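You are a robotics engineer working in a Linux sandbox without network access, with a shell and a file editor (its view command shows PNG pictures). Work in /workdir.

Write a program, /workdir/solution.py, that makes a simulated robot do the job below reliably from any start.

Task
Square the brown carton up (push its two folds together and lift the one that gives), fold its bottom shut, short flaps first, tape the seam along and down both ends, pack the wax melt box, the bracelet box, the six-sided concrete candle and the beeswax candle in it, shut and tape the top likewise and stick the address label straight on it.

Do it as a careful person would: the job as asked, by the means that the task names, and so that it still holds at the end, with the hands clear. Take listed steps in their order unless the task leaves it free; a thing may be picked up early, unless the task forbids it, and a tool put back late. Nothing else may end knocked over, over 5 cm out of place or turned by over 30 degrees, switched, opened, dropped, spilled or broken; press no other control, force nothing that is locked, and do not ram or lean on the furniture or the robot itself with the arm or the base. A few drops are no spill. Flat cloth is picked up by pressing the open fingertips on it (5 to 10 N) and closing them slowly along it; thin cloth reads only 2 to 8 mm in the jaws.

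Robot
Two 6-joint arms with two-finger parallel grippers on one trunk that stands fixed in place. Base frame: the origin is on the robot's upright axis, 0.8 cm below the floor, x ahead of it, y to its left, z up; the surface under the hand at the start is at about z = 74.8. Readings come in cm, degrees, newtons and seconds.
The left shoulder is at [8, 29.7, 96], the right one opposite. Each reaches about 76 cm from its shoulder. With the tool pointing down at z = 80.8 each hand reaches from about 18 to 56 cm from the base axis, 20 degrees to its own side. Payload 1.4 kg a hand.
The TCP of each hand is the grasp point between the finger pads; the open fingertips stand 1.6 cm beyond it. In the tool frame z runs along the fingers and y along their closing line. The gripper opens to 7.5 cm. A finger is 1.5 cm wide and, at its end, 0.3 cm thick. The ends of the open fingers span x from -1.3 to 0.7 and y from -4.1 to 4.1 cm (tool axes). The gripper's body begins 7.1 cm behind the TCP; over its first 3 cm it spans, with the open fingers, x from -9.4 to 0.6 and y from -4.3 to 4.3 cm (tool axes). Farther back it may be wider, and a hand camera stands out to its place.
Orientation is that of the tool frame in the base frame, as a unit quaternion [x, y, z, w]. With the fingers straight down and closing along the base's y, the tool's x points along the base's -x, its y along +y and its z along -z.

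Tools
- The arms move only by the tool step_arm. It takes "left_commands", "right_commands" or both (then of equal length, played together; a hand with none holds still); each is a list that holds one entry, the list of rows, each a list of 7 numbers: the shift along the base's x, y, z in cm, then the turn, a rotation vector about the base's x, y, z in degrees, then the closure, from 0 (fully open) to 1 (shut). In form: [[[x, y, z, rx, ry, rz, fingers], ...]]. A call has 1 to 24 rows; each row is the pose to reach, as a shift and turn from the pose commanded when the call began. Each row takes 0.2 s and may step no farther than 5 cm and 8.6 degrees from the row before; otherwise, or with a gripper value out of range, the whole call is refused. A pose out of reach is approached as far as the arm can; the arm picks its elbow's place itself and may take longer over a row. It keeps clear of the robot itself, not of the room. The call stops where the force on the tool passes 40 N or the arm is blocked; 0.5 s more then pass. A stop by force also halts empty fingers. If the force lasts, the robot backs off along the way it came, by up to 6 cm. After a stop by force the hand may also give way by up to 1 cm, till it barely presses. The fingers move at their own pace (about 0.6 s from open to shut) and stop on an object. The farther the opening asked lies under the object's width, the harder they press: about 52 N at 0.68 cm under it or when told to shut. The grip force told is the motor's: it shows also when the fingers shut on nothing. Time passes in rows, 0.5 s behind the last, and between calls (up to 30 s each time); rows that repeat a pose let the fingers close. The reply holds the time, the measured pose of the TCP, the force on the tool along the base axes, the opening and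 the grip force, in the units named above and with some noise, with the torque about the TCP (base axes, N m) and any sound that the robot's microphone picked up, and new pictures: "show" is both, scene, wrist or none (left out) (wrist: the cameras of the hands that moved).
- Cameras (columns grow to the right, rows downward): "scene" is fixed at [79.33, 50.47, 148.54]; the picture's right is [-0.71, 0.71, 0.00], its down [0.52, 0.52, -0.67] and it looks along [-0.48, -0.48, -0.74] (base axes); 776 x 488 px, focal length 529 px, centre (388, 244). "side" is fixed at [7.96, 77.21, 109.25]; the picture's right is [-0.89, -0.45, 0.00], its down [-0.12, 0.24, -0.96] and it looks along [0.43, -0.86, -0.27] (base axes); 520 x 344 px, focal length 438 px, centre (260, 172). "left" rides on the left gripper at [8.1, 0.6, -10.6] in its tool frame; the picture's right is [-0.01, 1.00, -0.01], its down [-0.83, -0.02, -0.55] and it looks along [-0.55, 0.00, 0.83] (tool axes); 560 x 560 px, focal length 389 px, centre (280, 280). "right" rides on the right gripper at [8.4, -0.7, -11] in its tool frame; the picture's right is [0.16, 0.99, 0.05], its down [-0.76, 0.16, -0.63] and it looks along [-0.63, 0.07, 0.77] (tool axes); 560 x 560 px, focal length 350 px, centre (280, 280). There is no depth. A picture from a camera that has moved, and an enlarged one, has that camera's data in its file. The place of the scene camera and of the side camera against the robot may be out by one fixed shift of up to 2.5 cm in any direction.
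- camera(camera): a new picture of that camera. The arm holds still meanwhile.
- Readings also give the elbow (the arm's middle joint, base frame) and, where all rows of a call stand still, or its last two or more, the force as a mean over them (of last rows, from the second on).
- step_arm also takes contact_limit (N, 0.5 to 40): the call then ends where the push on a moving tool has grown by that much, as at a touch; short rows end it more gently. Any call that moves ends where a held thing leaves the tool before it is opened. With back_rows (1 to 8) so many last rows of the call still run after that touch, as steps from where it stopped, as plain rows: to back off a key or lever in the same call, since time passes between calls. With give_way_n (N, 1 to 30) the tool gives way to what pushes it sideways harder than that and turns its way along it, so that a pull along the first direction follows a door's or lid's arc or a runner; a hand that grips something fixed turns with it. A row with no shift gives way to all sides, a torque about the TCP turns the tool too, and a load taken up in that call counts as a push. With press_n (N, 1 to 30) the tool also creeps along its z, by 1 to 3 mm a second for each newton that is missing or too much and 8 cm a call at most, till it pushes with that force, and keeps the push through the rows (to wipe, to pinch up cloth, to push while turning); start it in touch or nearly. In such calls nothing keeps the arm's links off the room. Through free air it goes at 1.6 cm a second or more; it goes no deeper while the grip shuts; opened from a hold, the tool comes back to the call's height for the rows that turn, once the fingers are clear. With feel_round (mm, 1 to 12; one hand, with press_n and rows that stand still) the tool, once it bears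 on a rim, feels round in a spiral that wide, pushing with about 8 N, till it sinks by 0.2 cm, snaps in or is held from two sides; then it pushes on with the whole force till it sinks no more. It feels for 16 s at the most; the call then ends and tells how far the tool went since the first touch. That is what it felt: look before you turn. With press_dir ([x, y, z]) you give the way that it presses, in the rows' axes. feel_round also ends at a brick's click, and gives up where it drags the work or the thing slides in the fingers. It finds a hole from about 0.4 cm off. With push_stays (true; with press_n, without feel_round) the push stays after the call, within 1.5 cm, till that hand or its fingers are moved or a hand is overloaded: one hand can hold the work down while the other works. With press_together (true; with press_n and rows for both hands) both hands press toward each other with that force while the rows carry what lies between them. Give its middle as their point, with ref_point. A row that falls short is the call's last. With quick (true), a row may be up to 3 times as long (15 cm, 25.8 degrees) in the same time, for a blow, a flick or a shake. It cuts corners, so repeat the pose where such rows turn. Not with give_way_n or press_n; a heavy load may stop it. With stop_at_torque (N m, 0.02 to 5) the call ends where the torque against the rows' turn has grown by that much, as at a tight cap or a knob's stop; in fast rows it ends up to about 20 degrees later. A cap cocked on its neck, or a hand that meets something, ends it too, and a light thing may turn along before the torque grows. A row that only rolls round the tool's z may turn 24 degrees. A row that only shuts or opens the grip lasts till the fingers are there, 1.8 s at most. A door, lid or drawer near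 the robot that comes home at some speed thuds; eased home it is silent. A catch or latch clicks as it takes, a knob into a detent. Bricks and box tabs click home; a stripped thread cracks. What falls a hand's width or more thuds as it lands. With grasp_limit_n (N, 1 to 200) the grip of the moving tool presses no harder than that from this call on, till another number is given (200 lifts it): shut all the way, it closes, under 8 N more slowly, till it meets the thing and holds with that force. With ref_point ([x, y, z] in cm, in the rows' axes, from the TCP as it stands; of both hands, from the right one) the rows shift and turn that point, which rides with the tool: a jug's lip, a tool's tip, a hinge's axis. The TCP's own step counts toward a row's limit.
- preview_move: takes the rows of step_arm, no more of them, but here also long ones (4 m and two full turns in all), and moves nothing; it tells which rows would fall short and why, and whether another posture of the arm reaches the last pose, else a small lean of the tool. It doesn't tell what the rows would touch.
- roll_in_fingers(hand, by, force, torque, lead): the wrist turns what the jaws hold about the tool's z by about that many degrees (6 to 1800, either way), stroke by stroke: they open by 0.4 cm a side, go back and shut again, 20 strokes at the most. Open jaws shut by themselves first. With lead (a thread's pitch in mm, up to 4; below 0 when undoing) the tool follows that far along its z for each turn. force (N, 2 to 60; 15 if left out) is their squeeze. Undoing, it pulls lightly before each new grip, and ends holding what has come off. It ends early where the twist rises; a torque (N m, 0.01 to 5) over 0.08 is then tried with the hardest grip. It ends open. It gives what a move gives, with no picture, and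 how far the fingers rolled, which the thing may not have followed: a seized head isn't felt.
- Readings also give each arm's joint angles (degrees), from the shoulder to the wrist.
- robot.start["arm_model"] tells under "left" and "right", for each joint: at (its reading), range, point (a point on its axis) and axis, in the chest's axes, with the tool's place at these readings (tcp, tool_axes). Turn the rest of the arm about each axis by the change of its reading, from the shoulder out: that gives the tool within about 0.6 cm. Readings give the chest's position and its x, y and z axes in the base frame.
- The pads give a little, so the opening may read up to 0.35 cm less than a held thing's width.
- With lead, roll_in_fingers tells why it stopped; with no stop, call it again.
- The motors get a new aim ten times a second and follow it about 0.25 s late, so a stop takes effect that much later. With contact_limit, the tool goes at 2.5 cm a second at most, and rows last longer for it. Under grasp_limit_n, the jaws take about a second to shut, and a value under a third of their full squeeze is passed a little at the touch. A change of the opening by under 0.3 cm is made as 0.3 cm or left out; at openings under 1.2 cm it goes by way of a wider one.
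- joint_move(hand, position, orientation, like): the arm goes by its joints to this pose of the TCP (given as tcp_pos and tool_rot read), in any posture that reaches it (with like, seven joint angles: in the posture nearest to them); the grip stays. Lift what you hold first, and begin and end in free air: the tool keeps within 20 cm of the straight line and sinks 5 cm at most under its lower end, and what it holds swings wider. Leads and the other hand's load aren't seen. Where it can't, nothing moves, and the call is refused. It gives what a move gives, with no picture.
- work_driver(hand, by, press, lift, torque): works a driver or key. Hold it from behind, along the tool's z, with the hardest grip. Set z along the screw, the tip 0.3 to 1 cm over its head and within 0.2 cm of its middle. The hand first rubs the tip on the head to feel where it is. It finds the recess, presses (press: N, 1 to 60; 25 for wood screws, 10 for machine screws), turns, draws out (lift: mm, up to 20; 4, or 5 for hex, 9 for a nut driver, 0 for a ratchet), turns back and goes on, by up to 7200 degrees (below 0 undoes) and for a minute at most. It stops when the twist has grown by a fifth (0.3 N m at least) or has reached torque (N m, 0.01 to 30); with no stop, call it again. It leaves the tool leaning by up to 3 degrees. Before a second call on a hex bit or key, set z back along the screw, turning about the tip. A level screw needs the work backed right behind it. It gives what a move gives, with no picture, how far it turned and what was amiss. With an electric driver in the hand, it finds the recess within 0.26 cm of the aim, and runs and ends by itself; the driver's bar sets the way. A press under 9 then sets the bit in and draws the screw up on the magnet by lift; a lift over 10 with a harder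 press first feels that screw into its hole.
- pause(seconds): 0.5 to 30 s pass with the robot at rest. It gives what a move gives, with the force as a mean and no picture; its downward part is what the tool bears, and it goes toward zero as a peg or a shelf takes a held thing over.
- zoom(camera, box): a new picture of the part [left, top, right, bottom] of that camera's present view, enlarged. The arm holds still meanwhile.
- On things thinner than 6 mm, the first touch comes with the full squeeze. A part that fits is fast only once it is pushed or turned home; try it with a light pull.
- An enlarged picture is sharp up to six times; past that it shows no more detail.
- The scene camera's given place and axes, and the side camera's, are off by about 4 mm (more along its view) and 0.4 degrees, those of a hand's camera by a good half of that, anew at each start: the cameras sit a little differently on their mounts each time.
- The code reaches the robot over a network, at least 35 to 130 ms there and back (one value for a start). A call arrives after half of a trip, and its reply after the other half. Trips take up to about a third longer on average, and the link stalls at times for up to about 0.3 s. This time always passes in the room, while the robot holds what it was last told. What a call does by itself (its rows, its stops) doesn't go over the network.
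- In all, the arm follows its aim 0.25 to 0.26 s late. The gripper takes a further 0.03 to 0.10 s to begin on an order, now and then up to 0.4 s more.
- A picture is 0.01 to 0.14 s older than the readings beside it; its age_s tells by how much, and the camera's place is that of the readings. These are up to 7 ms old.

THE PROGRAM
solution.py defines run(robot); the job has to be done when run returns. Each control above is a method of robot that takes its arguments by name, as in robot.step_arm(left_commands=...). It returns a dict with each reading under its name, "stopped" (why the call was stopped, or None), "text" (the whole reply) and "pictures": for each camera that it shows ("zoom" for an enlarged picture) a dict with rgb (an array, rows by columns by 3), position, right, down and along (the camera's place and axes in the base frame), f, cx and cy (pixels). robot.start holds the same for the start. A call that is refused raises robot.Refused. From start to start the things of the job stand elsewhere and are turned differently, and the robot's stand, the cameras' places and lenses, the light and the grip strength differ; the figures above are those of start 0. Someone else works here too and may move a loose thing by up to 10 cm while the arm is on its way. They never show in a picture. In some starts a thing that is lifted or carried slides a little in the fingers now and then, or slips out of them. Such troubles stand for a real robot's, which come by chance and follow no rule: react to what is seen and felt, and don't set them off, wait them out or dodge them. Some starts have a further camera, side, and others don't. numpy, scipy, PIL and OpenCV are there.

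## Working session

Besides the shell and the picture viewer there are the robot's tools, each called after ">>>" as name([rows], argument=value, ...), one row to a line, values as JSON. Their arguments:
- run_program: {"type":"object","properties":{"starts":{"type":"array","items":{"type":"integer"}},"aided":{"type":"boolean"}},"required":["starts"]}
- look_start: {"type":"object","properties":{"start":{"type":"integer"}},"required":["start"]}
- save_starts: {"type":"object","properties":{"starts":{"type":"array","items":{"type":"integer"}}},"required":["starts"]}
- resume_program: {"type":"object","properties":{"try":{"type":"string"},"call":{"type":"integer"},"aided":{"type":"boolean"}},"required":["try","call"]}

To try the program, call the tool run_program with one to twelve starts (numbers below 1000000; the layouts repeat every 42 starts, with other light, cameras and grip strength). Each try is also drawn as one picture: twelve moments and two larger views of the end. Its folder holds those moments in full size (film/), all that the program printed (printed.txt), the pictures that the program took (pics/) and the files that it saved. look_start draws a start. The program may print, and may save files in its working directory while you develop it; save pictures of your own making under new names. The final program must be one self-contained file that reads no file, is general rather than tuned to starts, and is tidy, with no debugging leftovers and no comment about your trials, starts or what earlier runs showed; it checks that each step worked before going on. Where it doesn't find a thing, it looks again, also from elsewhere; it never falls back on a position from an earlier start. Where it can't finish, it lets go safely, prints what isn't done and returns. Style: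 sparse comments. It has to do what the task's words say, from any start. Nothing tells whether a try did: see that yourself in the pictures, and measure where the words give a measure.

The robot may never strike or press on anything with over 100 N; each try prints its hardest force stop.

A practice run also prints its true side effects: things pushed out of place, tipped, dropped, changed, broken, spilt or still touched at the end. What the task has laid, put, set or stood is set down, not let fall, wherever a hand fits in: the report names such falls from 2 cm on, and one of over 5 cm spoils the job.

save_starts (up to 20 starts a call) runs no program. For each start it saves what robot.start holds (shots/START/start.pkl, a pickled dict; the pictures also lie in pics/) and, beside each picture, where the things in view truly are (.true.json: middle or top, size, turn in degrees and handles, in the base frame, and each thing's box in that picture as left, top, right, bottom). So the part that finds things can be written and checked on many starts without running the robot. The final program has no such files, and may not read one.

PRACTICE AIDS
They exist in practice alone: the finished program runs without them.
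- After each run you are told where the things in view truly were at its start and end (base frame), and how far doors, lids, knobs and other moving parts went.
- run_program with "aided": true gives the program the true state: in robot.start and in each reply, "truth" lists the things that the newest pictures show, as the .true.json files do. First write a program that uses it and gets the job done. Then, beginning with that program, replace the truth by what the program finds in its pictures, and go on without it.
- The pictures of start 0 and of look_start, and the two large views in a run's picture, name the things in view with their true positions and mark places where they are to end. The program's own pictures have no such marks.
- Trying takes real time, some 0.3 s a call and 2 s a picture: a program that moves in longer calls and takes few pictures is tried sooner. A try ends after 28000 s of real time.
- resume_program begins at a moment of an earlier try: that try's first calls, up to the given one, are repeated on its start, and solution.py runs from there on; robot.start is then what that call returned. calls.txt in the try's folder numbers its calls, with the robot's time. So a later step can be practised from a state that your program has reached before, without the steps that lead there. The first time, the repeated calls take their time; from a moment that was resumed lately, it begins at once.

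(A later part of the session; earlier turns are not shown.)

```bash
cd /workdir; wc -l src/*.py; cat src/d_rig.py src/y_run.py
```

```text
   147 src/a_geo.py
   273 src/b_vis.py
    90 src/c_models.py
   288 src/d_rig.py
   208 src/e_survey.py
   198 src/f_goods.py
   451 src/g_carton.py
   121 src/h_tape.py
   206 src/i_pack.py
    45 src/y_run.py
  2027 total


# ---------------------------------------------------------------- the robot

# How far the truth may lie from the readings: joint zeros, base shift, base tilt, camera shift, camera turn.
ARM_ERROR = vec(.6, .6, .8, 2.2, 1.5, 2.5, .7, .7, .7, .4, .4, .4, .25, .25, .4, .25, .25, .25)
SCENE_ERROR = vec(1.4, 1.4, 1.4, .4, .4, .4)
VIEW_SPREAD = vec(.15, .15, .15, .3, .3, .3)
Order = namedtuple('Order', 'p R grip')


def lack(value, wanted):
    """A cost that is 0 where the value is ample and 3 where it is nil."""
    return 3 * np.maximum(0, 1 - value / wanted) ** 2


def told_place(picture):
    return vec(picture['position']), np.column_stack([picture[key] for key in ('right', 'down', 'along')])


def row_named(text):
    return int(re.search(r'row (\d+)', text)[1])


class Arm:
    """Translates between true poses on one side and readings and orders on the other."""

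    def __init__(self, hand, start):
        self.hand, self.side = hand, 1 if hand == 'left' else -1
        self.error = 0 * ARM_ERROR
        self.read(start)
        p, R = self.told
        self.order, self.adrift = Order(p, R, 0), False
        eye, axes = told_place(start['pictures'][hand])
        self.mount = (eye - p) @ R, R.T @ axes
        self.let_go()

    def read(self, reply):
        hand = self.hand
        self.told = vec(reply[hand + '_tcp_pos']), Rotation.from_quat(reply[hand + '_tool_rot']).as_matrix()
        self.q = inverse(self.side, *self.told)
        self.width, self.force = reply[hand + '_grip_width'], vec(reply[hand + '_contact_force'])

    def carry(self, shape, weight=0.):
        p, R = self.pose()
        self.load, self.weight = (corners(shape) - p) @ R, weight

    def let_go(self):
        self.load, self.weight = np.zeros((0, 3)), 0.

    def true(self, points):
        return (points - shoulder(self.side)) @ turn(-self.error[9:12]) + shoulder(self.side) + self.error[6:9]

    def pose(self, q=None):
        p, R, _ = skeleton(self.side, (self.q if q is None else q) + self.error[:6])
        return self.true(p), turn(self.error[9:12]) @ R

    def point(self, by=TIP, q=None):
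        p, R = self.pose(q)
        return p + R @ by

    def camera(self, q=None):
        p, R = self.pose(q)
        offset, axes = twisted(self.mount, self.error[12:])
        return p + R @ offset, R @ axes

    def joints(self, point, R, by=TIP):
        """The joint readings at which the tool's point `by` truly is at the given point."""
        tilt, base = turn(self.error[9:12]), shoulder(self.side)
        return inverse(self.side, (point - R @ by - base - self.error[6:9]) @ tilt + base, tilt.T @ R) - self.error[:6]

    def at(self, q, grip=None):
        return Order(*skeleton(self.side, np.clip(q, JOINT_LOW - 3.5, JOINT_HIGH + 3.5))[:2], grip)

    def to(self, point, R, grip=None, force=ZERO, by=TIP):
        """The order under which the soft joints bear the load and push with the force at that pose."""
        q = self.joints(point, R, by)
        nudged = q + np.degrees(1e-4) * np.eye(6)
        torque = (self.point(by, nudged) - self.point(by, q)) @ force
        if self.weight:
            middle = self.load.mean(0)
            torque += (self.point(middle, nudged) - self.point(middle, q))[:, 2] * self.weight
        return self.at(q + 1e4 * torque / JOINT_STIFFNESS, grip)

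    def shifted(self, shift, grip=None):
        return Order(self.order.p + shift, self.order.R, grip)

    def balls(self, q=None, opening=None):
        """Spheres that cover the load, hand and arm; the last six are the upper arm."""
        p, R, (motor, knuckle, elbow, root) = skeleton(self.side, (self.q if q is None else q) + self.error[:6])
        local = np.vstack([np.pad(self.load, ((0, 0), (0, 1))), hand_balls(self.width if opening is None else opening)])
        links = [motor, *np.linspace(knuckle, elbow, 7), *np.linspace(elbow, root, 7)[1:]]
        centres = np.concatenate([p[..., None, :] + local[:, :3] @ np.swapaxes(R, -1, -2), np.stack(links, -2)], -2)
        return self.true(centres), np.r_[local[:, 3], [4.4] * len(links)]


class Rig:
    """Moves both arms clear of the obstacles and takes pictures."""

    BODY = [cuboid(-20, 14, -42, 42, 60, 91), column(-3, 0, 6, 91, 170, 6)]

    def __init__(self, robot, obstacles):
        self.robot, self.obstacles = robot, obstacles
        self.left, self.right = self.arms = [Arm(hand, robot.start) for hand in ('left', 'right')]
        self.scene_picture, self.scene_error = robot.start['pictures']['scene'], 0 * SCENE_ERROR
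        self.random, self.heard = np.random.default_rng(0), ''

    def other(self, arm):
        return self.right if arm is self.left else self.left

    def call(self, tool, **arguments):
        reply = getattr(self.robot, tool)(**arguments)
        for arm in self.arms:
            if arm.hand + '_tcp_pos' in reply:
                arm.read(reply)
        self.heard += str(reply.get('heard', ''))
        return reply

    def wait(self, seconds):
        self.call('pause', seconds=seconds)

    def move(self, paths, speed=3., swing=7., rest=1, **options):
        """Plays the arms' lists of orders together, at so many cm and degrees a row."""
        rows = {arm: [arm.order] for arm in paths}
        for goals in zip(*paths.values()):
            legs = [(own, own[-1], goal, turn_of(goal.R @ own[-1].R.T)) for own, goal in zip(rows.values(), goals)]
            count = 1 + int(max(max(norm(b.p - a.p) / speed, norm(w) / swing) for _, a, b, w in legs))
            for own, a, b, w in legs:
                own += [Order(a.p + f * (b.p - a.p), turn(f * w) @ a.R, a.grip if b.grip is None else b.grip)
                        for f in np.arange(1, count + 1) / count]
        rows = {arm: own[1:] + own[-1:] * rest for arm, own in rows.items()}
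        shortfall = 0
        while any(rows.values()):
            reply = self.call('step_arm', **options, **{
                arm.hand + '_commands': [[np.r_[p - arm.order.p, turn_of(R @ arm.order.R.T), grip].tolist()
                                          for p, R, grip in own[:24]]] for arm, own in rows.items()})
            stop, short, done = reply['stopped'], ''.join(reply[key] for key in reply if 'out of reach' in key), 24
            if stop and 'left the tool' in stop and not any(len(arm.load) for arm in rows):
                for arm, own in rows.items():
                    arm.order, arm.adrift = Order(*arm.told, own[:24][-1].grip), True
                return self.move({arm: own[row_named(stop) - 1:] for arm, own in rows.items()}, speed, swing, 0, **options)
            if short and not stop:
                done, shortfall = row_named(short), shortfall + 1
                stop = short if shortfall > 3 else None
            for arm, own in rows.items():
                arm.order = Order(*arm.told, own[:24][-1].grip) if stop else own[:done][-1]
                arm.adrift |= bool(stop or short) or 'press_n' in options
            if stop:
                raise Failed(stop)
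            rows = {arm: own[done:] for arm, own in rows.items()}

    def grip(self, arm, closure, force=200):
        self.move({arm: [arm.shifted(ZERO, closure)]}, rest=0, grasp_limit_n=force)

    def gap(self, arm, q, opening=None, shape=None, alone=False):
        """Clearance of one or many postures from the obstacles and the other arm."""
        centres, radii = arm.balls(q, opening)
        gap = clearance(centres[..., :-6, :], radii[:-6], self.BODY + (self.obstacles() if shape is None else shape))
        camera, upper_arm = centres[..., -15:-14, :], centres[..., -7:, :]
        gap = np.minimum(gap, norm(camera - upper_arm, axis=-1).min(-1) - 7)
        if alone:
            return gap
        others, sizes = self.other(arm).balls()
        gaps = np.full(centres.shape[:-1], 99.)
        near = ((centres > others.min(0) - 13) & (centres < others.max(0) + 13)).all(-1)
        gaps[near] = (cdist(centres[near], others) - sizes).min(1)
        return np.minimum(gap, (gaps - radii).min(-1) - 2)

    def choose(self, series, cost, room=2.5, **options):
        """Index and flaw of the best of many series of postures: cheap, clear of things, off the joints' ends."""
        series = {arm: q.reshape(len(cost), -1, 6) for arm, q in series.items()}
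        flaw = sum(lack(margin(q).min(1), 10) for q in series.values())
        best, total = None, np.inf
        for batch in np.array_split(np.argsort(cost + flaw), 1 + len(cost) // 60):
            if (cost + flaw)[batch[0]] >= total:
                break
            for arm, q in series.items():
                flaw[batch] += lack(self.gap(arm, q[batch], **options).min(1), room)
            k = batch[np.argmin((cost + flaw)[batch])]
            if (cost + flaw)[k] < total:
                best, total = k, (cost + flaw)[k]
        return best, flaw[best]

    def route(self, arm, start, goal, opening):
        """Postures from start to goal, by a roadmap whose links are checked as they are needed."""
        ends, weights = vec(start, goal), vec(1, 1, 1, .6, .6, .4)
        tight = self.gap(arm, ends, opening)

        def shortfall(q):
            need = np.minimum((tight + .1 * cdist(q * weights, ends * weights)).min(1), 3) - .5
            return np.maximum(0, need - self.gap(arm, q, opening))

        p, R = arm.pose(ends)
        nodes = [arm.joints(p + up * Z - back * R[..., 2], R, ZERO) for up in (0, 5, 12) for back in (0, 5, 12)][1:]
        nodes += [middle + self.random.normal(0, size, (8, 6)) / weights
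                  for middle in (start, goal, ends.mean(0)) for size in (8, 18, 35)]
        nodes = np.vstack(nodes)
        nodes = np.vstack([ends, nodes[(margin(nodes) > 3) & (shortfall(nodes) == 0)]])
        lengths = cdist(nodes * weights, nodes * weights)
        costs, lacks = lengths + 10, {}
        while True:
            before = shortest_path(costs, indices=1, return_predecessors=True)[1]
            way = [0]
            while way[-1] != 1:
                way.append(before[way[-1]])
            links = [tuple(sorted(link)) for link in zip(way, way[1:])]
            if all(link in lacks for link in links):
                if max(lacks[link] for link in links) > 2.2:
                    raise Failed(f'no free way for the {arm.hand} arm')
                return nodes[way]
            for i, j in set(links) - set(lacks):
                lacks[i, j] = shortfall(np.linspace(nodes[i], nodes[j], 3 + int(lengths[i, j] / 3))).max()
                costs[i, j] = costs[j, i] = costs[i, j] + 200 * lacks[i, j]

    def travel(self, arm, order, pace=1.):
        """Takes the arm through free air to the order."""
        if arm.adrift:
            self.call('joint_move', hand=arm.hand, position=arm.order.p.tolist(),
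                      orientation=Rotation.from_matrix(arm.order.R).as_quat().tolist())
            arm.adrift = False
        opening = arm.width if order.grip is None else max(arm.width, 7.5 * (1 - order.grip))
        way = self.route(arm, inverse(arm.side, *arm.order[:2]), inverse(arm.side, *order[:2]), opening)
        orders = []
        for a, b in zip(way, way[1:]):
            p, R, _ = skeleton(arm.side, np.linspace(a, b, 11))
            rate = max(norm(np.diff(p, axis=0), axis=1).max() / 4.4, norm(turn_of(R[1:] @ R[:-1].mT), axis=1).max() / 8)
            orders += [arm.at(q, order.grip) for q in np.linspace(a, b, 2 + int(10 * rate / pace))]
        self.move({arm: orders[1:]}, 4.8, 8.4)

    def stand_by(self, arm):
        """Puts the hand up at its own side, out of the other one's way."""
        order = arm.to(vec(28, 42 * arm.side, 101), leaning(25, 30 * arm.side, 30 * arm.side))
        if norm(order.p - arm.order.p) > 2:
            self.travel(arm, order)

    def masks(self, riding=None):
        result = []
        for arm in self.arms:
            centres, radii = (values[len(arm.load):] for values in arm.balls())
            result.append((centres, radii * 1.3 + .1 if arm is riding else radii + .6))
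        return result

    def view(self, arm):
        picture = self.call('camera', camera=arm.hand)['pictures'][arm.hand]
        view, q = View(picture, arm.camera(), VIEW_SPREAD, self.masks(arm)), arm.q
        view.locate = lambda: arm.camera(q)
        return view

    def scene(self, target, radius):
        """The scene camera's view of a ball round the target."""
        whole = self.scene_picture

        def locate():
            return twisted(told_place(whole), self.scene_error)

        d = (target - locate()[0]) @ locate()[1]
        size = vec(whole['rgb'].shape[1::-1])
        half = size / 2 * np.clip(2 * radius * whole['f'] / d[2] / size[1], .2, 1)
        middle = np.clip(size / 2 + whole['f'] * d[:2] / d[2], half, size - half)
        box = np.r_[middle - half, middle + half].round().astype(int).tolist()
        view = View(self.call('zoom', camera='scene', box=box)['pictures']['zoom'], locate(),
                    vec(.3, .3, .3, .05, .05, .05), self.masks())
        view.locate = locate
        return view

    def look(self, arm, target, distance=32., slope=55., bearing=None, unlike=()):
        """A hand camera's view of the target, from about that far, that steeply and along that bearing."""
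        count = 4000
        far, steep = distance * self.random.uniform(.75, 1.5, count), slope + self.random.uniform(-25, 25, count)
        ahead = heading(target - shoulder(arm.side)) + self.random.normal(0, 70, count)
        sight = toward(ahead) * cos(steep)[:, None] - np.outer(sin(steep), Z)
        eyes = target - far[:, None] * sight
        R = frame(sight, self.random.normal(size=(count, 3))) @ turn(-13 * X) @ arm.mount[1].T
        q = arm.joints(eyes, R, arm.mount[0])
        cost = norm(q - arm.q, axis=1) / 70 + (4 * np.log(far / distance)) ** 2 + ((steep - slope) / 20) ** 2
        if bearing is not None:
            cost += (wrap(ahead - bearing) / 35) ** 2
        for earlier in unlike:
            cost += 6 * np.exp(-norm(q - earlier, axis=1) / 70)
        centres, radii = self.other(arm).balls()
        along = np.clip(sight @ (target - centres).T, 8, far[:, None])
        beside = norm(target - centres - along[..., None] * sight[:, None], axis=2) - radii
        cost += np.maximum(0, 7 - beside.min(1)) / 2
        best, flaw = self.choose({arm: q}, cost, room=4)
        if flaw > 2:
            raise Failed(f'the {arm.hand} camera finds no viewpoint')
        self.travel(arm, arm.at(q[best]))
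        return self.view(arm)


# ---------------------------------------------------------------- the job

class Job(Packer):
    STEPS = ('survey', 'make_room', 'square', 'stand', 'fold_short_flaps', 'fold_long_flaps', 'tape', 'turn_over',
             'open_top', 'pack', 'fold_top_short_flaps', 'fold_long_flaps', 'tape', 'label')

    def withdraw(self, arm):
        p, R = arm.pose()
        back, up, ahead, aside = grid((0, 3, 6), (3, 6, 9, 12), (-3, 0, 3), (-3, 0, 3, 6))
        shifts = np.c_[ahead, aside * arm.side, up] - np.outer(back, R[:, 2])
        q = arm.joints(p + shifts[:, None] * vec(.5, 1)[:, None], R, ZERO)
        best, _ = self.rig.choose({arm: q}, norm(shifts - 7 * Z + 3 * R[:, 2], axis=1) / 5)
        self.rig.move({arm: [arm.to(p + fraction * shifts[best], R, by=ZERO) for fraction in (0, .5, 1)]}, 1.5)

    def back_off(self):
        """Frees both hands after a mishap."""
        rig = self.rig
        for thing in self.things:
            arm = thing.held
            if arm and (thing is self.carton or arm.width < thing.width - 1):
                self.release(thing, np.r_[arm.point(arm.load.mean(0))[:2], thing.x[2:4]], 4)
        for arm in sorted(rig.arms, key=lambda arm: -arm.point()[2]):
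            if rig.gap(arm, arm.q) < 2.5:
                self.withdraw(arm)
        for thing in self.things:
            if thing.held:
                self.put(thing, thing.x, thing.grasp)

    def do(self, step):
        for attempt in range(4):
            try:
                if attempt:
                    self.back_off()
                    self.taped &= step != 'tape'
                    if step not in ('survey', 'make_room'):
                        self.watch_tube() if self.carton.model is lying_carton else self.watch(*self.rig.arms)
                    if step == 'tape':
                        self.fold_long_flaps()
                return getattr(self, step)()
            except (Failed, self.rig.robot.Refused) as trouble:
                log('!!TROUBLE', trouble)
                if attempt == 3:
                    raise
```

```bash
cd /workdir; cat src/g_carton.py
```

```text
# ---------------------------------------------------------------- the carton

FORK = 2.2
FOOTPRINT = np.stack(grid(np.linspace(-10.5, 10.5, 7), np.linspace(-7.5, 7.5, 5), [0]), -1)
LEFT_FLAP, NEAR_FLAP, RIGHT_FLAP, FAR_FLAP = range(5, 9)
STANDING_SPREAD = (1.5, 1.5, 0, 5, 2, 8, 8, 8, 8, 0)
TAPED_SPREAD = (1.5, 1.5, 0, 5, 0, 0, 0, 0, 0, 0)


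def flap_evidence(x, flap, views):
    shape = standing_carton(x)
    return evidence([shape.pop(3 * flap + 1)], views, shape)


def right_fold(corner):
    return vec(LONG / 2 + SHORT * cos(corner), 0, BOARD + SHORT * sin(corner))


def poke_fold(side, opening, out, height, push=0., down=0., tilt=33.):
    """With one fingertip on the table, the other one's edge is as high as that fold's crease."""
    fold = right_fold(FLAT)[0] if side < 0 else -LONG / 2
    return Aim(vec(fold - side * (out + (opening + .6) * cos(tilt)), 0, height), leaning(tilt, 90 - 90 * side, 90),
               closure(opening), vec(side * push, 0, -down), vec(-.3, side * (opening / 2 + .3), 1.6))


def stop_fold(corner, push=0.):
    """The left fingertips at the lying carton's left fold; they yield as its wall leans over."""
    return poke_fold(1, 0, np.interp(corner, (104, 135), (0, 6)), max(0, corner - 110) / 16, push, 0,
                     np.interp(corner, (45, 95), (33, 48)))


def fork_fold(corner, push=0.):
    """The right fingers as a fork round the lying carton's right fold."""
    fold, seat = right_fold(corner), vec(-.3, 0, np.interp(corner, (40, 90, 135), (.2, 1, 1.5)))
    return Aim(fold, leaning(np.interp(corner, (25, 95, 135), (50, 42, 24)), 180, 90), closure(FORK),
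               -push * unit(fold + LONG / 2 * X), seat)


def pinch(hinge, angle=0., grip=None):
    """The right fingers round the middle of a long flap that leans toward +y by the angle."""
    R = turn(-angle * X)
    return Aim(hinge + 5 * R[:, 2], R @ leaning(40, 0, 0), grip, by=ZERO)


def pinch_right_flap(rim, angle=0., grip=None):
    return pinch(vec(0, -SHORT / 2 - BOARD / 2, rim), angle, grip)


def push_short_flap(side, rim, angle, push, radius, face=1):
    """Closed fingers on the outer (1) or inner (-1) face of the short flap at that side of the crosswise carton."""
    inward = -side * X
    normal = face * (inward * cos(angle) - Z * sin(angle))
    lean = np.interp(angle, (-60, 0, 110, 160), (.7, .36, .36, -.08)) * (face > 0)
    R = frame(lean * inward - .3 * Y - Z, X)
    point = vec(side * LONG / 2, 1.5, rim) + radius * (inward * sin(angle) + Z * cos(angle)) - .5 * normal
    return Aim(point, R, 1, push * normal, vec(-.4, 0, 1.6))


def span_short_flaps(rim, x, y, z, down=0.):
    """The left fingertips on the far short flap, and the heel of that hand on the near one."""
    return Aim(vec(x, y, rim + z), turn(-5 * X) @ leaning(39, 0, 180), 1, -down * Z, vec(-5.4, 0, -1.8))


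def push_left_flap(rim, y, z, down=0., tilt=78., x=-1.5, ahead=0., roll=0.):
    """The left fingers, nearly level and across the carton."""
    return Aim(vec(x, y, rim + z), leaning(tilt, -90, -90) @ spin(roll), 1, vec(ahead, 0, -down))


def back_wall(rim, out, up=0.):
    """The left fingertips keep the carton from sliding their way."""
    return Aim(vec(-3.5, SHORT / 2 + .5 + out, rim - 1.5 + up), leaning(65, -90, -90), .1)


def push_right_flap(rim, y, z, down=0.):
    return Aim(vec(-4.5, y, rim + z), frame(vec(.75, .9, -1), Y), 1, -down * Z)


def hold_right_flap(rim, y, z, down=0.):
    return Aim(vec(-3.3, y, rim + z), leaning(32, 70, 70), 1, -down * Z)


def on_right_flap(angle, radius):
    """The y and the height of a point on its outer face."""
    return radius * sin(angle) - BOARD * cos(angle) - SHORT / 2, radius * cos(angle) + BOARD * sin(angle)


def press_right_edge(rim, angle, push=0.):
    """The underside of the right fingers on the flap's edge."""
    return Aim(vec(3, *on_right_flap(angle, FLAP)) + rim * Z, leaning(np.interp(angle, (40, 85), (68, 38)), 60, 265), 1,
               push * vec(0, np.interp(angle, (20, 45), (.35, .1)), -.9), vec(-3.2, 0, -.9))


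class Folder(Handler):
    """Sets the carton up and works its flaps."""

    taped = False

    def choose_site(self, sites, cost, outline, aims, ignore=()):
        """The best site for work on the carton, which there covers the outline."""
        others = self.screens(self.carton, *ignore)
        points = seen_from_base(sites[:, None], Aim(outline, np.eye(3))).point
        cost = cost + 2 * lack(self.inset(points).min(1), 2.5) + lack(clearance(points + Z, 0, others), 3)
        series = {arm: postures(arm, sites, own) for arm, own in aims.items()}
        best, flaw = self.rig.choose(series, cost, 2, opening=2, shape=others, alone=True)
        log('site', sites[best], 'flaw %.1f cost %.1f' % (flaw, cost[best]), *[margin(q[best]).round() for q in series.values()])
        return sites[best]

    def sites(self, xs, ys, yaws):
        return np.stack(grid(xs, ys, [self.level], yaws), -1)

    def drag_way(self, goal, fraction):
        """Where the flat carton is on its way to the goal: it moves off first and turns later."""
        start = self.carton.x
        yaw = start[3] + wrap(goal[..., 3] - start[3]) * fraction ** 1.5
        a, b = (x[..., :3] + SHORT / 2 * toward(x[..., 3]) for x in (start, goal))
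        middle = b + (a - b) * (1 - fraction) ** 1.5
        return np.concatenate([middle - SHORT / 2 * toward(yaw), yaw[..., None]], -1)

    def swept(self, goal, fractions):
        x, y = grid(np.linspace(-LONG / 2, LONG / 2 + SHORT, 15), np.linspace(-1, 1, 11) * (TALL / 2 + FLAP))
        sheet = Aim(np.c_[x, y, 0 * x + 1], np.eye(3))
        return np.concatenate([seen_from_base(self.drag_way(goal, f)[..., None, :], sheet).point for f in fractions], -2)

    def make_room(self):
        """Chooses where to square the carton, and moves what lies where it or the hands will go."""
        now = self.carton.x[:4]
        sites = np.vstack([now, self.sites(range(36, 54, 2), range(-4, 21, 2), range(-110, -69, 10))])
        cost = norm(wrap(sites - vec(43, 8, self.level, -90)) / vec(8, 8, 1, 25), axis=1) / 2 + .6 * (sites != now).any(1)
        aims = {self.left: [poke_fold(1, 0, 1.5, 0), *map(stop_fold, (100, 118, 135))],
                self.right: [poke_fold(-1, 1, 1.5, 0), fork_fold(90), fork_fold(135)]}
        aims[self.right] += [seen_from_base(vec(0, 0, 0, 180), aim) for aim in self.tube_pinch(90)]
        self.goal = self.choose_site(sites, cost, dots([cuboid(-12, 27, -9, 13, 0, 0)]), aims, [*self.goods, self.gun])
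        zone = [self.swept(self.goal, np.linspace(.4, 1, 4)), self.work_zone()]
        for arm, own in aims.items():
            centres, radii = arm.balls(postures(arm, self.goal, own), 2)
            zone += [(centres + np.outer(radii, unit(out - Z))).reshape(-1, 3) for out in (X, Y, -X, -Y)]
        zone = np.vstack(zone)
        for item in [*sorted(self.goods, key=lambda good: norm(good.x[:3] - shoulder(1)) - 5 * good.height), self.gun]:
            if self.room_for(item, item.x, zone) < 1 or item is self.gun and self.awkward(item, item.x) > 1.5:
                self.rig.stand_by(self.rig.other(self.arm_for(item)))
                self.shift(item, np.vstack([zone, self.swept(self.goal, (0, .2))]))

    def work_zone(self):
        points = np.stack(grid(range(28, 65), range(-20, 19), [self.level]), -1)
        return points[norm(points - self.on_table(46, -1), 3, axis=1) < 18]

    def drag(self):
        """Slides the flat carton under two fingertips to where both hands reach its folds."""
        for _ in range(8):
            self.find(self.left, self.carton, 36)
            now = self.carton.x[:4]
            off = wrap(self.goal - now)
            if norm(off[:2]) < 2.2 and abs(off[3]) < 5:
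                return
            way = [self.drag_way(self.goal, f) for f in np.linspace(0, min(1, 50 / (abs(off[3]) + 1)) ** .67, 5)]
            back = spin(-(now[3] + way[-1][3]) / 2)
            nearer = np.interp((now[:3] + SHORT / 2 * toward(now[3]))[0], (42, 52), (0, 4))
            aims = {}
            for arm in self.rig.arms:
                point = SHORT / 2 * X + back @ vec(-nearer, 10 * arm.side, 1.2)
                tilt = np.arange(8, 36, 3)
                R = back @ leaning(tilt, -30 * arm.side, 0)
                q = np.concatenate([postures(arm, site, [Aim(point, R)]) for site in way], 1)
                aims[arm] = Aim(point, R[np.argmin(lack(margin(q).min(1), 10) + tilt / 20)], 1)
                self.go(arm, now, above(aims[arm], 5))
            self.play(now, {arm: [above(aim, .7)] for arm, aim in aims.items()}, 2)
            pressing = dict(press_n=4, press_dir=[0, 0, -1])
            self.rig.move({arm: [arm.order] for arm in aims}, rest=6, **pressing)
            paths = {}
            for arm, aim in aims.items():
                along = [seen_from_base(site, above(aim, .7)) for site in way]
                paths[arm] = [arm.to(b.point + 1.6 * unit(b.point - a.point), b.R) for a, b in zip(along, along[1:])]
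            self.rig.move(paths, .7, **pressing)
            self.play(way[-1], {arm: [above(aim, 7)] for arm, aim in aims.items()}, 2)
            self.carton.x[:4] = way[-1]
            self.rig.stand_by(self.right)
        raise Failed('the flat carton does not slide into place')

    def break_open(self, attempt):
        """Pushes the flat carton's folds together at their creases and lifts the right one as it gives."""
        site, arms = self.carton.x, self.rig.arms
        openings, push = {self.left: 0, self.right: (1.1, .8, 1.45)[attempt % 3]}, min(24 + 3 * attempt, 31)
        tops = dict.fromkeys(arms, 0)

        def both(out, lift, *forces):
            return {arm: [poke_fold(arm.side, openings[arm], out, tops[arm] + lift[arm is self.right], *forces)]
                    for arm in arms}

        def arc(*stages):
            paths = {arm: [] for arm in arms}
            for corner, force in stages:
                fold = right_fold(corner)
                (left,), (right,) = both(0, (0, 0), force, force * fold[2] / 30).values()
                paths[self.left].append(left)
                paths[self.right].append(right._replace(point=right.point + fold - right_fold(FLAT)))
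            self.play(site, paths, .9, rest=2)

        for arm, (aim,) in both(1.3, (3, 3)).items():
            self.go(arm, site, aim)
        touching = both(1.3, (-.7, -.7))
        self.play(site, touching, rest=2)
        tops = {arm: arm.point(aim.by)[2] - self.level for arm, (aim,) in touching.items()}
        log('tops', vec([*tops.values()]))
        self.play(site, both(1.3, (.1, .1)))
        self.play(site, both(0, (0, 0), 9, 1.5), .5)
        self.play(site, both(0, (0, 1.5), 11, 1))
        span = norm(self.left.point() - self.right.point())
        self.play(site, both(0, (0, 1.5), push, 1), .6, rest=2)
        arc((14, .7 * push), (24, 11), (36, 9))
        log('shrink', span - norm(self.left.point() - self.right.point()))
        if span - norm(self.left.point() - self.right.point()) > 1:
            arc((50, 6), (70, 4))
            self.rig.wait(3)
            arc((55, 2), (40, 0), (30, -3))
            site[4] = 40
        else:
            arc((8, 6), (FLAT, 0))
        self.rig.move({arm: [arm.shifted(up * Z - 3 * arm.side * toward(site[3])) for up in (1, 5)] for arm in arms}, 1.5)

    def bend_over(self, furthest, seconds):
        """Leads the right fold on past square and holds it there, since the card springs back."""
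        site = self.carton.x
        corner = site[4]
        self.go(self.left, site, above(stop_fold(corner), 0, 4))
        self.go(self.right, site, above(fork_fold(corner), 0, 4)._replace(grip=closure(3.5)))
        stages = [(corner, 0), *((angle, 4) for angle in np.linspace(corner, 100, 6)),
                  *((angle, 2) for angle in np.linspace(105, furthest, 4))]
        self.play(site, {self.left: [stop_fold(*stage) for stage in stages],
                         self.right: [fork_fold(*stage) for stage in stages]}, .8)
        self.rig.wait(seconds)
        self.play(site, {self.left: [above(stop_fold(furthest), 1, 3)] * 3,
                         self.right: [fork_fold(115), fork_fold(100), above(fork_fold(90), 0, 5)]})
        site[4] = 88

    def watch_tube(self):
        """Measures the lying carton's place and corner angle."""
        carton = self.carton
        views = [self.rig.look(arm, carton.middle, 36, 45) for arm in self.rig.arms] + [self.rig.scene(carton.middle, 24)]
        best = Fit(0, None, None)
        for angles in (np.unique(np.maximum(carton.x[4] + vec(-10, 0, 10), FLAT)), np.arange(FLAT, 110, 10)):
            guesses = [x for corner in angles
                       for x in search(lying_carton, np.r_[carton.x[:4], corner], 13, range(-18, 19, 6), views, 1.5, 1)]
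            found = best_fit(lying_carton, guesses, (1.5, 1.5, 0, 5, 8), views, window=1.5)
            log('tube', round(found.evidence, 2), found.x, miss(carton, found.x), flaps())
            best = max(best, found, key=lambda found: found.evidence)
            if best.evidence > SURE:
                break
        if best.evidence < .35:
            raise Failed('the carton is not where it was squared')
        carton.x = best.x

    def square(self):
        carton, furthest, seconds = self.carton, 132, 15
        for attempt in range(8):
            if carton.x[4] < 18:
                self.drag()
                self.break_open(attempt)
            elif carton.x[4] < 86 - attempt / 2:
                if carton.x[4] > 70:
                    furthest, seconds = 137, 30
                self.bend_over(furthest, seconds)
            else:
                return
            self.watch_tube()
        raise Failed('the carton does not stay square')

    @staticmethod
    def tube_pinch(corner):
        """The way onto the near flap of the lying carton's upper wall, seen from the carton turned round."""
        hinge = vec(-SHORT * cos(corner), TALL / 2, SHORT * sin(corner) + .5)
        return [above(pinch(hinge - 2 * Z, 60, 0), 0, 5.5), pinch(hinge - Z, 65, 0), pinch(hinge + Z, 70)]

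    def crosswise_site(self, rim):
        sites = self.sites(np.arange(38, 50), np.arange(-6, 7), range(65, 96, 5))
        aims = {arm: [push_short_flap(arm.side, rim, angle, 0, 5.5) for angle in (-30, 45, 150)] for arm in self.rig.arms}
        aims[self.right] += [pinch_right_flap(rim), above(pinch_right_flap(rim), 5)]
        cost = norm((sites - vec(41, 0, self.level, 90)) / vec(8, 8, 1, 25), axis=1)
        return self.choose_site(sites, cost, FOOTPRINT, aims)

    def stand(self):
        """Lifts the tube by a bottom flap and stands it crosswise, bottom up."""
        carton, arm = self.carton, self.right
        self.rig.stand_by(self.left)
        site, (near, onto, level) = carton.x[:4] + vec(0, 0, 0, 180), self.tube_pinch(carton.x[4])
        goal, standing = self.crosswise_site(TALL + FLAP), pinch_right_flap(TALL + FLAP)
        self.go(arm, site, near)
        self.play(site, {arm: [onto]}, 1.5)
        self.rig.grip(arm, .7, 20)
        self.play(site, {arm: [level]})
        self.take(arm, carton, (.15, .7), 20)
        hinge = level.point - 5 * vec(0, sin(70), cos(70))
        way = [seen_from_base(site, pinch(hinge + up * Z, angle)) for up, angle in ((7, 60), (10, 40))]
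        way += [seen_from_base(goal, aim) for aim in (pinch(vec(0, -4.7, TALL + FLAP + 6), 20), above(standing, 3))]
        self.play(np.zeros(4), {arm: way}, 2, swing=5, rest=2)
        self.play(goal, {arm: [standing]}, .5)
        carton.model, carton.x = standing_carton, np.r_[goal, 90, np.zeros(5)]
        self.release(carton, goal, 4.5)
        self.play(goal, {arm: [above(standing, 1, 6)]}, 2)

    def watch(self, *arms):
        """Measures the standing carton's place and flaps."""
        carton, rig = self.carton, self.rig
        target, best = carton.x[:3] + rim_height(carton.x) * Z, Fit(0, None, None)
        views = [rig.look(arm, target, 32, 50) for arm in arms] + [rig.scene(carton.middle, 22)]
        loose, spread = range(0 if self.taped else 4), TAPED_SPREAD if self.taped else STANDING_SPREAD
        for reach, yaws in ((0, ()), (14, range(-24, 25, 6)), (21, range(-90, 90, 8))):
            guesses = search(standing_carton, carton.x, reach, yaws, views, 1.5, 3) if reach else [carton.x]
            _, x, places = best_fit(standing_carton, guesses, spread, views, window=1.5)
            for view, place in zip(views, places):
                view.eye, view.R = place
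            for flap in loose:
                options = [np.r_[x[:5 + flap], angle, x[6 + flap:]] for angle in np.r_[x[5 + flap], -72:110:5]]
                x = max(options, key=lambda x: flap_evidence(x, flap, views) - abs(x - carton.x)[5 + flap] / 700)
            found = fit(standing_carton, x, spread, views, .6)
            log('watch', round(found.evidence, 2), found.x.round(1), miss(carton, found.x), flaps())
            best = max(best, found, key=lambda found: found.evidence)
            if best.evidence > .45:
                break
        if best.evidence < .33:
            raise Failed('the carton is not standing as it should')
        carton.x = best.x
        return views

    def bend_short_flaps(self, furthest, seconds):
        carton, arms = self.carton, self.rig.arms
        rim, paths = rim_height(carton.x) - BOARD, {}
        for arm, flap in zip(arms, (FAR_FLAP, NEAR_FLAP)):
            angle, push = carton.x[flap], partial(push_short_flap, arm.side, rim)
            self.go(arm, carton.x, push(angle - 25, 0, 9.5))
            paths[arm] = [push(angle - 14, 0, 6.5)] + [push(a, min(6, (a - angle) / 12), np.interp(a, (40, 110), (5.5, 4.3)))
                                                       for a in np.linspace(angle, furthest, 9)]
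        self.play(carton.x, paths, .8)
        self.rig.wait(seconds)
        back = ((.8 * furthest, 3, 4.3), (.57 * furthest, 0, 4.5), (25, 0, 8))
        self.play(carton.x, {arm: [push_short_flap(arm.side, rim, *stage) for stage in back] for arm in arms})
        carton.x[[NEAR_FLAP, FAR_FLAP]] = .61 * furthest
        self.watch(*arms)
        return carton.x[[NEAR_FLAP, FAR_FLAP]].min()

    def fold_short_flaps(self):
        """Bends them far past level, so that they stay level when let go."""
        self.watch(*self.rig.arms)
        if not any(self.bend_short_flaps(*bend) > 82 for bend in ((148, 8), (158, 12), (168, 20))):
            raise Failed('the short flaps do not stay folded')

    def carry(self, goal):
        """Moves the standing carton by its right flap."""
        carton, arm = self.carton, self.right
        for attempt in range(4):
            off = wrap(goal - carton.x[:4])
            if norm(off[:2]) < 1.5 + attempt / 4 and abs(off[3]) < 5 + attempt:
                return
            grasp = pinch_right_flap(rim_height(carton.x), carton.x[RIGHT_FLAP])
            self.rig.stand_by(self.left)
            self.go(arm, carton.x, above(grasp, 3, 4)._replace(grip=closure(5)))
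            self.play(carton.x, {arm: [grasp]}, 2)
            self.take(arm, carton, (.15, .7), 30)
            way = [seen_from_base(carton.x[:4] + f * off, above(grasp, .5)) for f in np.linspace(0, 1, 8)]
            self.play(np.zeros(4), {arm: [*way, seen_from_base(goal, grasp)]}, 1.2, swing=4, rest=2)
            self.settle(arm, goal, grasp, .8)
            self.rig.move({arm: [Order(*arm.told, None)]}, 1)
            self.release(carton, goal, 4)
            self.rig.move({arm: [arm.shifted(3 * Z - 4 * arm.order.R[:, 2])]})
            self.watch(*self.rig.arms)
        raise Failed('the carton does not get to its place')

    def crease_left_flap(self, rim):
        """Breaks the stiff crease in the fingers, since a push would slide the empty carton away."""
        site, arm = self.carton.x, self.right

        def pinched(angle, down=0.):
            return pinch(vec(0, SHORT / 2 + BOARD / 2, rim), -angle)._replace(force=-down * Z)

        self.rig.stand_by(self.left)
        self.go(arm, site, above(pinched(site[LEFT_FLAP]), 3, 4)._replace(grip=closure(5)))
        self.play(site, {arm: [pinched(site[LEFT_FLAP])]}, 2)
        self.rig.grip(arm, 1, 40)
        self.play(site, {arm: [pinched(site[LEFT_FLAP], 6), pinched(18, 7), pinched(33, 7), pinched(48, 7), pinched(28)]}, swing=3)
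        self.rig.grip(arm, closure(4))
        self.play(site, {arm: [above(pinched(28), 2, 5)]}, 2)
        site[LEFT_FLAP] = 23

    def plough_right_flap(self, rim):
        """The left hand meanwhile backs the light carton."""
        site, left, right = self.carton.x, self.left, self.right
        push, hold = partial(push_right_flap, rim), partial(hold_right_flap, rim)
        self.go(left, site, back_wall(rim, 2.5))
        self.play(site, {left: [back_wall(rim, -.3)]})
        self.go(right, site, push(-10.8, 5.8))
        self.play(site, {right: [push(-8, 5.8), push(-4.3, 5.2, 1)]}, .7)
        self.play(site, {right: [push(.4, 4.8), push(-.1, 2.5, 2), push(-1.6, .6, 7), push(-3.4, .6, 12)]}, .8)
        self.play(site, {left: [back_wall(rim, 3.5, 1)]}, 2)
        self.play(site, {right: [push(-4.4, 1, 1), hold(-4.8, 1, 1), hold(-3.6, .3, 17)]})

    def trap_short_flaps(self, rim):
        """The left hand holds both springy short flaps down until the right long flap leans over them."""
        site, left, right = self.carton.x, self.left, self.right
        span, press, start = partial(span_short_flaps, rim), partial(press_right_edge, rim), site[RIGHT_FLAP]
        self.rig.stand_by(right)
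        self.go(left, site, span(.3, 1.5, 9))
        self.play(site, {left: [span(.3, 1.5, 3.5), span(-.2, 1.5, 1.2, 3), span(-1.3, 1.5, -.4, 8)]}, .8, rest=3)
        self.go(right, site, above(press(start), 2.5))
        self.play(site, {right: [press(start), *(press(angle, 7.5) for angle in np.linspace(start, max(start, 28), 4))]}, .7)
        self.play(site, {left: [span(-1.3, 1.5, 1), span(-3, 2, 5), span(-5, 2.5, 10), span(-5, 10, 11)]}, 1.5)
        self.play(site, {right: [press(angle, 5.5) for angle in (45, 60, 75, 88)]}, .7)
        self.rig.wait(5)
        self.play(site, {right: [press(75, 3), press(62, 1), press(50), above(press(48), 4)]})
        site[[NEAR_FLAP, RIGHT_FLAP, FAR_FLAP]] = 86, 48, 86
        self.watch(left, right)
        if self.carton.x[RIGHT_FLAP] < 30:
            raise Failed('the long flap does not get over the short ones')

    def lower_right_flap(self, rim):
        """Follows the leaning flap's arc, since a finger that slides on it drags the carton along."""
        site, hold = self.carton.x, partial(hold_right_flap, rim)
        arc = [hold(*on_right_flap(angle, 3.9), down) for angle, down in np.linspace((site[RIGHT_FLAP], 0), (90, 17), 5)]
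        self.go(self.right, site, above(arc[0], 0, 4))
        self.play(site, {self.right: arc}, .7)

    def fold_left_flap(self, rim):
        """The right hand meanwhile keeps its flap and the carton down."""
        carton, left, right = self.carton, self.left, self.right
        site, push, hold = carton.x, partial(push_left_flap, rim), partial(hold_right_flap, rim)
        site[[NEAR_FLAP, RIGHT_FLAP, FAR_FLAP]] = 90
        self.watch(left)
        self.go(left, carton.x, push(11, 6.4, 0, 62))
        self.play(carton.x, {left: [push(8, 6.4, 0, 62), push(4.5, 6.3, 0, 66), push(1.5, 6), push(0, 5), push(-1.6, 3.5),
                                    push(-2.4, .6, 3), push(-2.4, -.1, 14)]}, .7)
        self.play(site, {right: [hold(-3.6, .6), hold(-4.4, 3), push_right_flap(rim, -7.6, 10)]}, 1.5)
        self.play(carton.x, {left: [push(-2.4, -.1, 14, roll=28)]})
        carton.x[LEFT_FLAP] = 90

    def fold_long_flaps(self):
        """Ends with the left fingers across both flaps."""
        carton = self.carton
        rim = rim_height(carton.x) + .1
        if carton.x[RIGHT_FLAP] < 30:
            self.carry(self.taping_site(rim))
        if carton.x[[NEAR_FLAP, FAR_FLAP]].min() < 78 and carton.x[RIGHT_FLAP] < 30:
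            self.trap_short_flaps(rim)
        elif carton.x[[LEFT_FLAP, RIGHT_FLAP]].max() < 18:
            self.crease_left_flap(rim)
        (self.plough_right_flap if carton.x[RIGHT_FLAP] < 30 else self.lower_right_flap)(rim)
        self.fold_left_flap(rim)
        self.seat = carton.x
        self.watch(self.right)
        moved = wrap(carton.x - self.seat)
        if carton.x[[LEFT_FLAP, RIGHT_FLAP]].min() < 78 or norm(moved[:2]) > 3 or abs(moved[3]) > 10:
            raise Failed('the long flaps are not shut')
```

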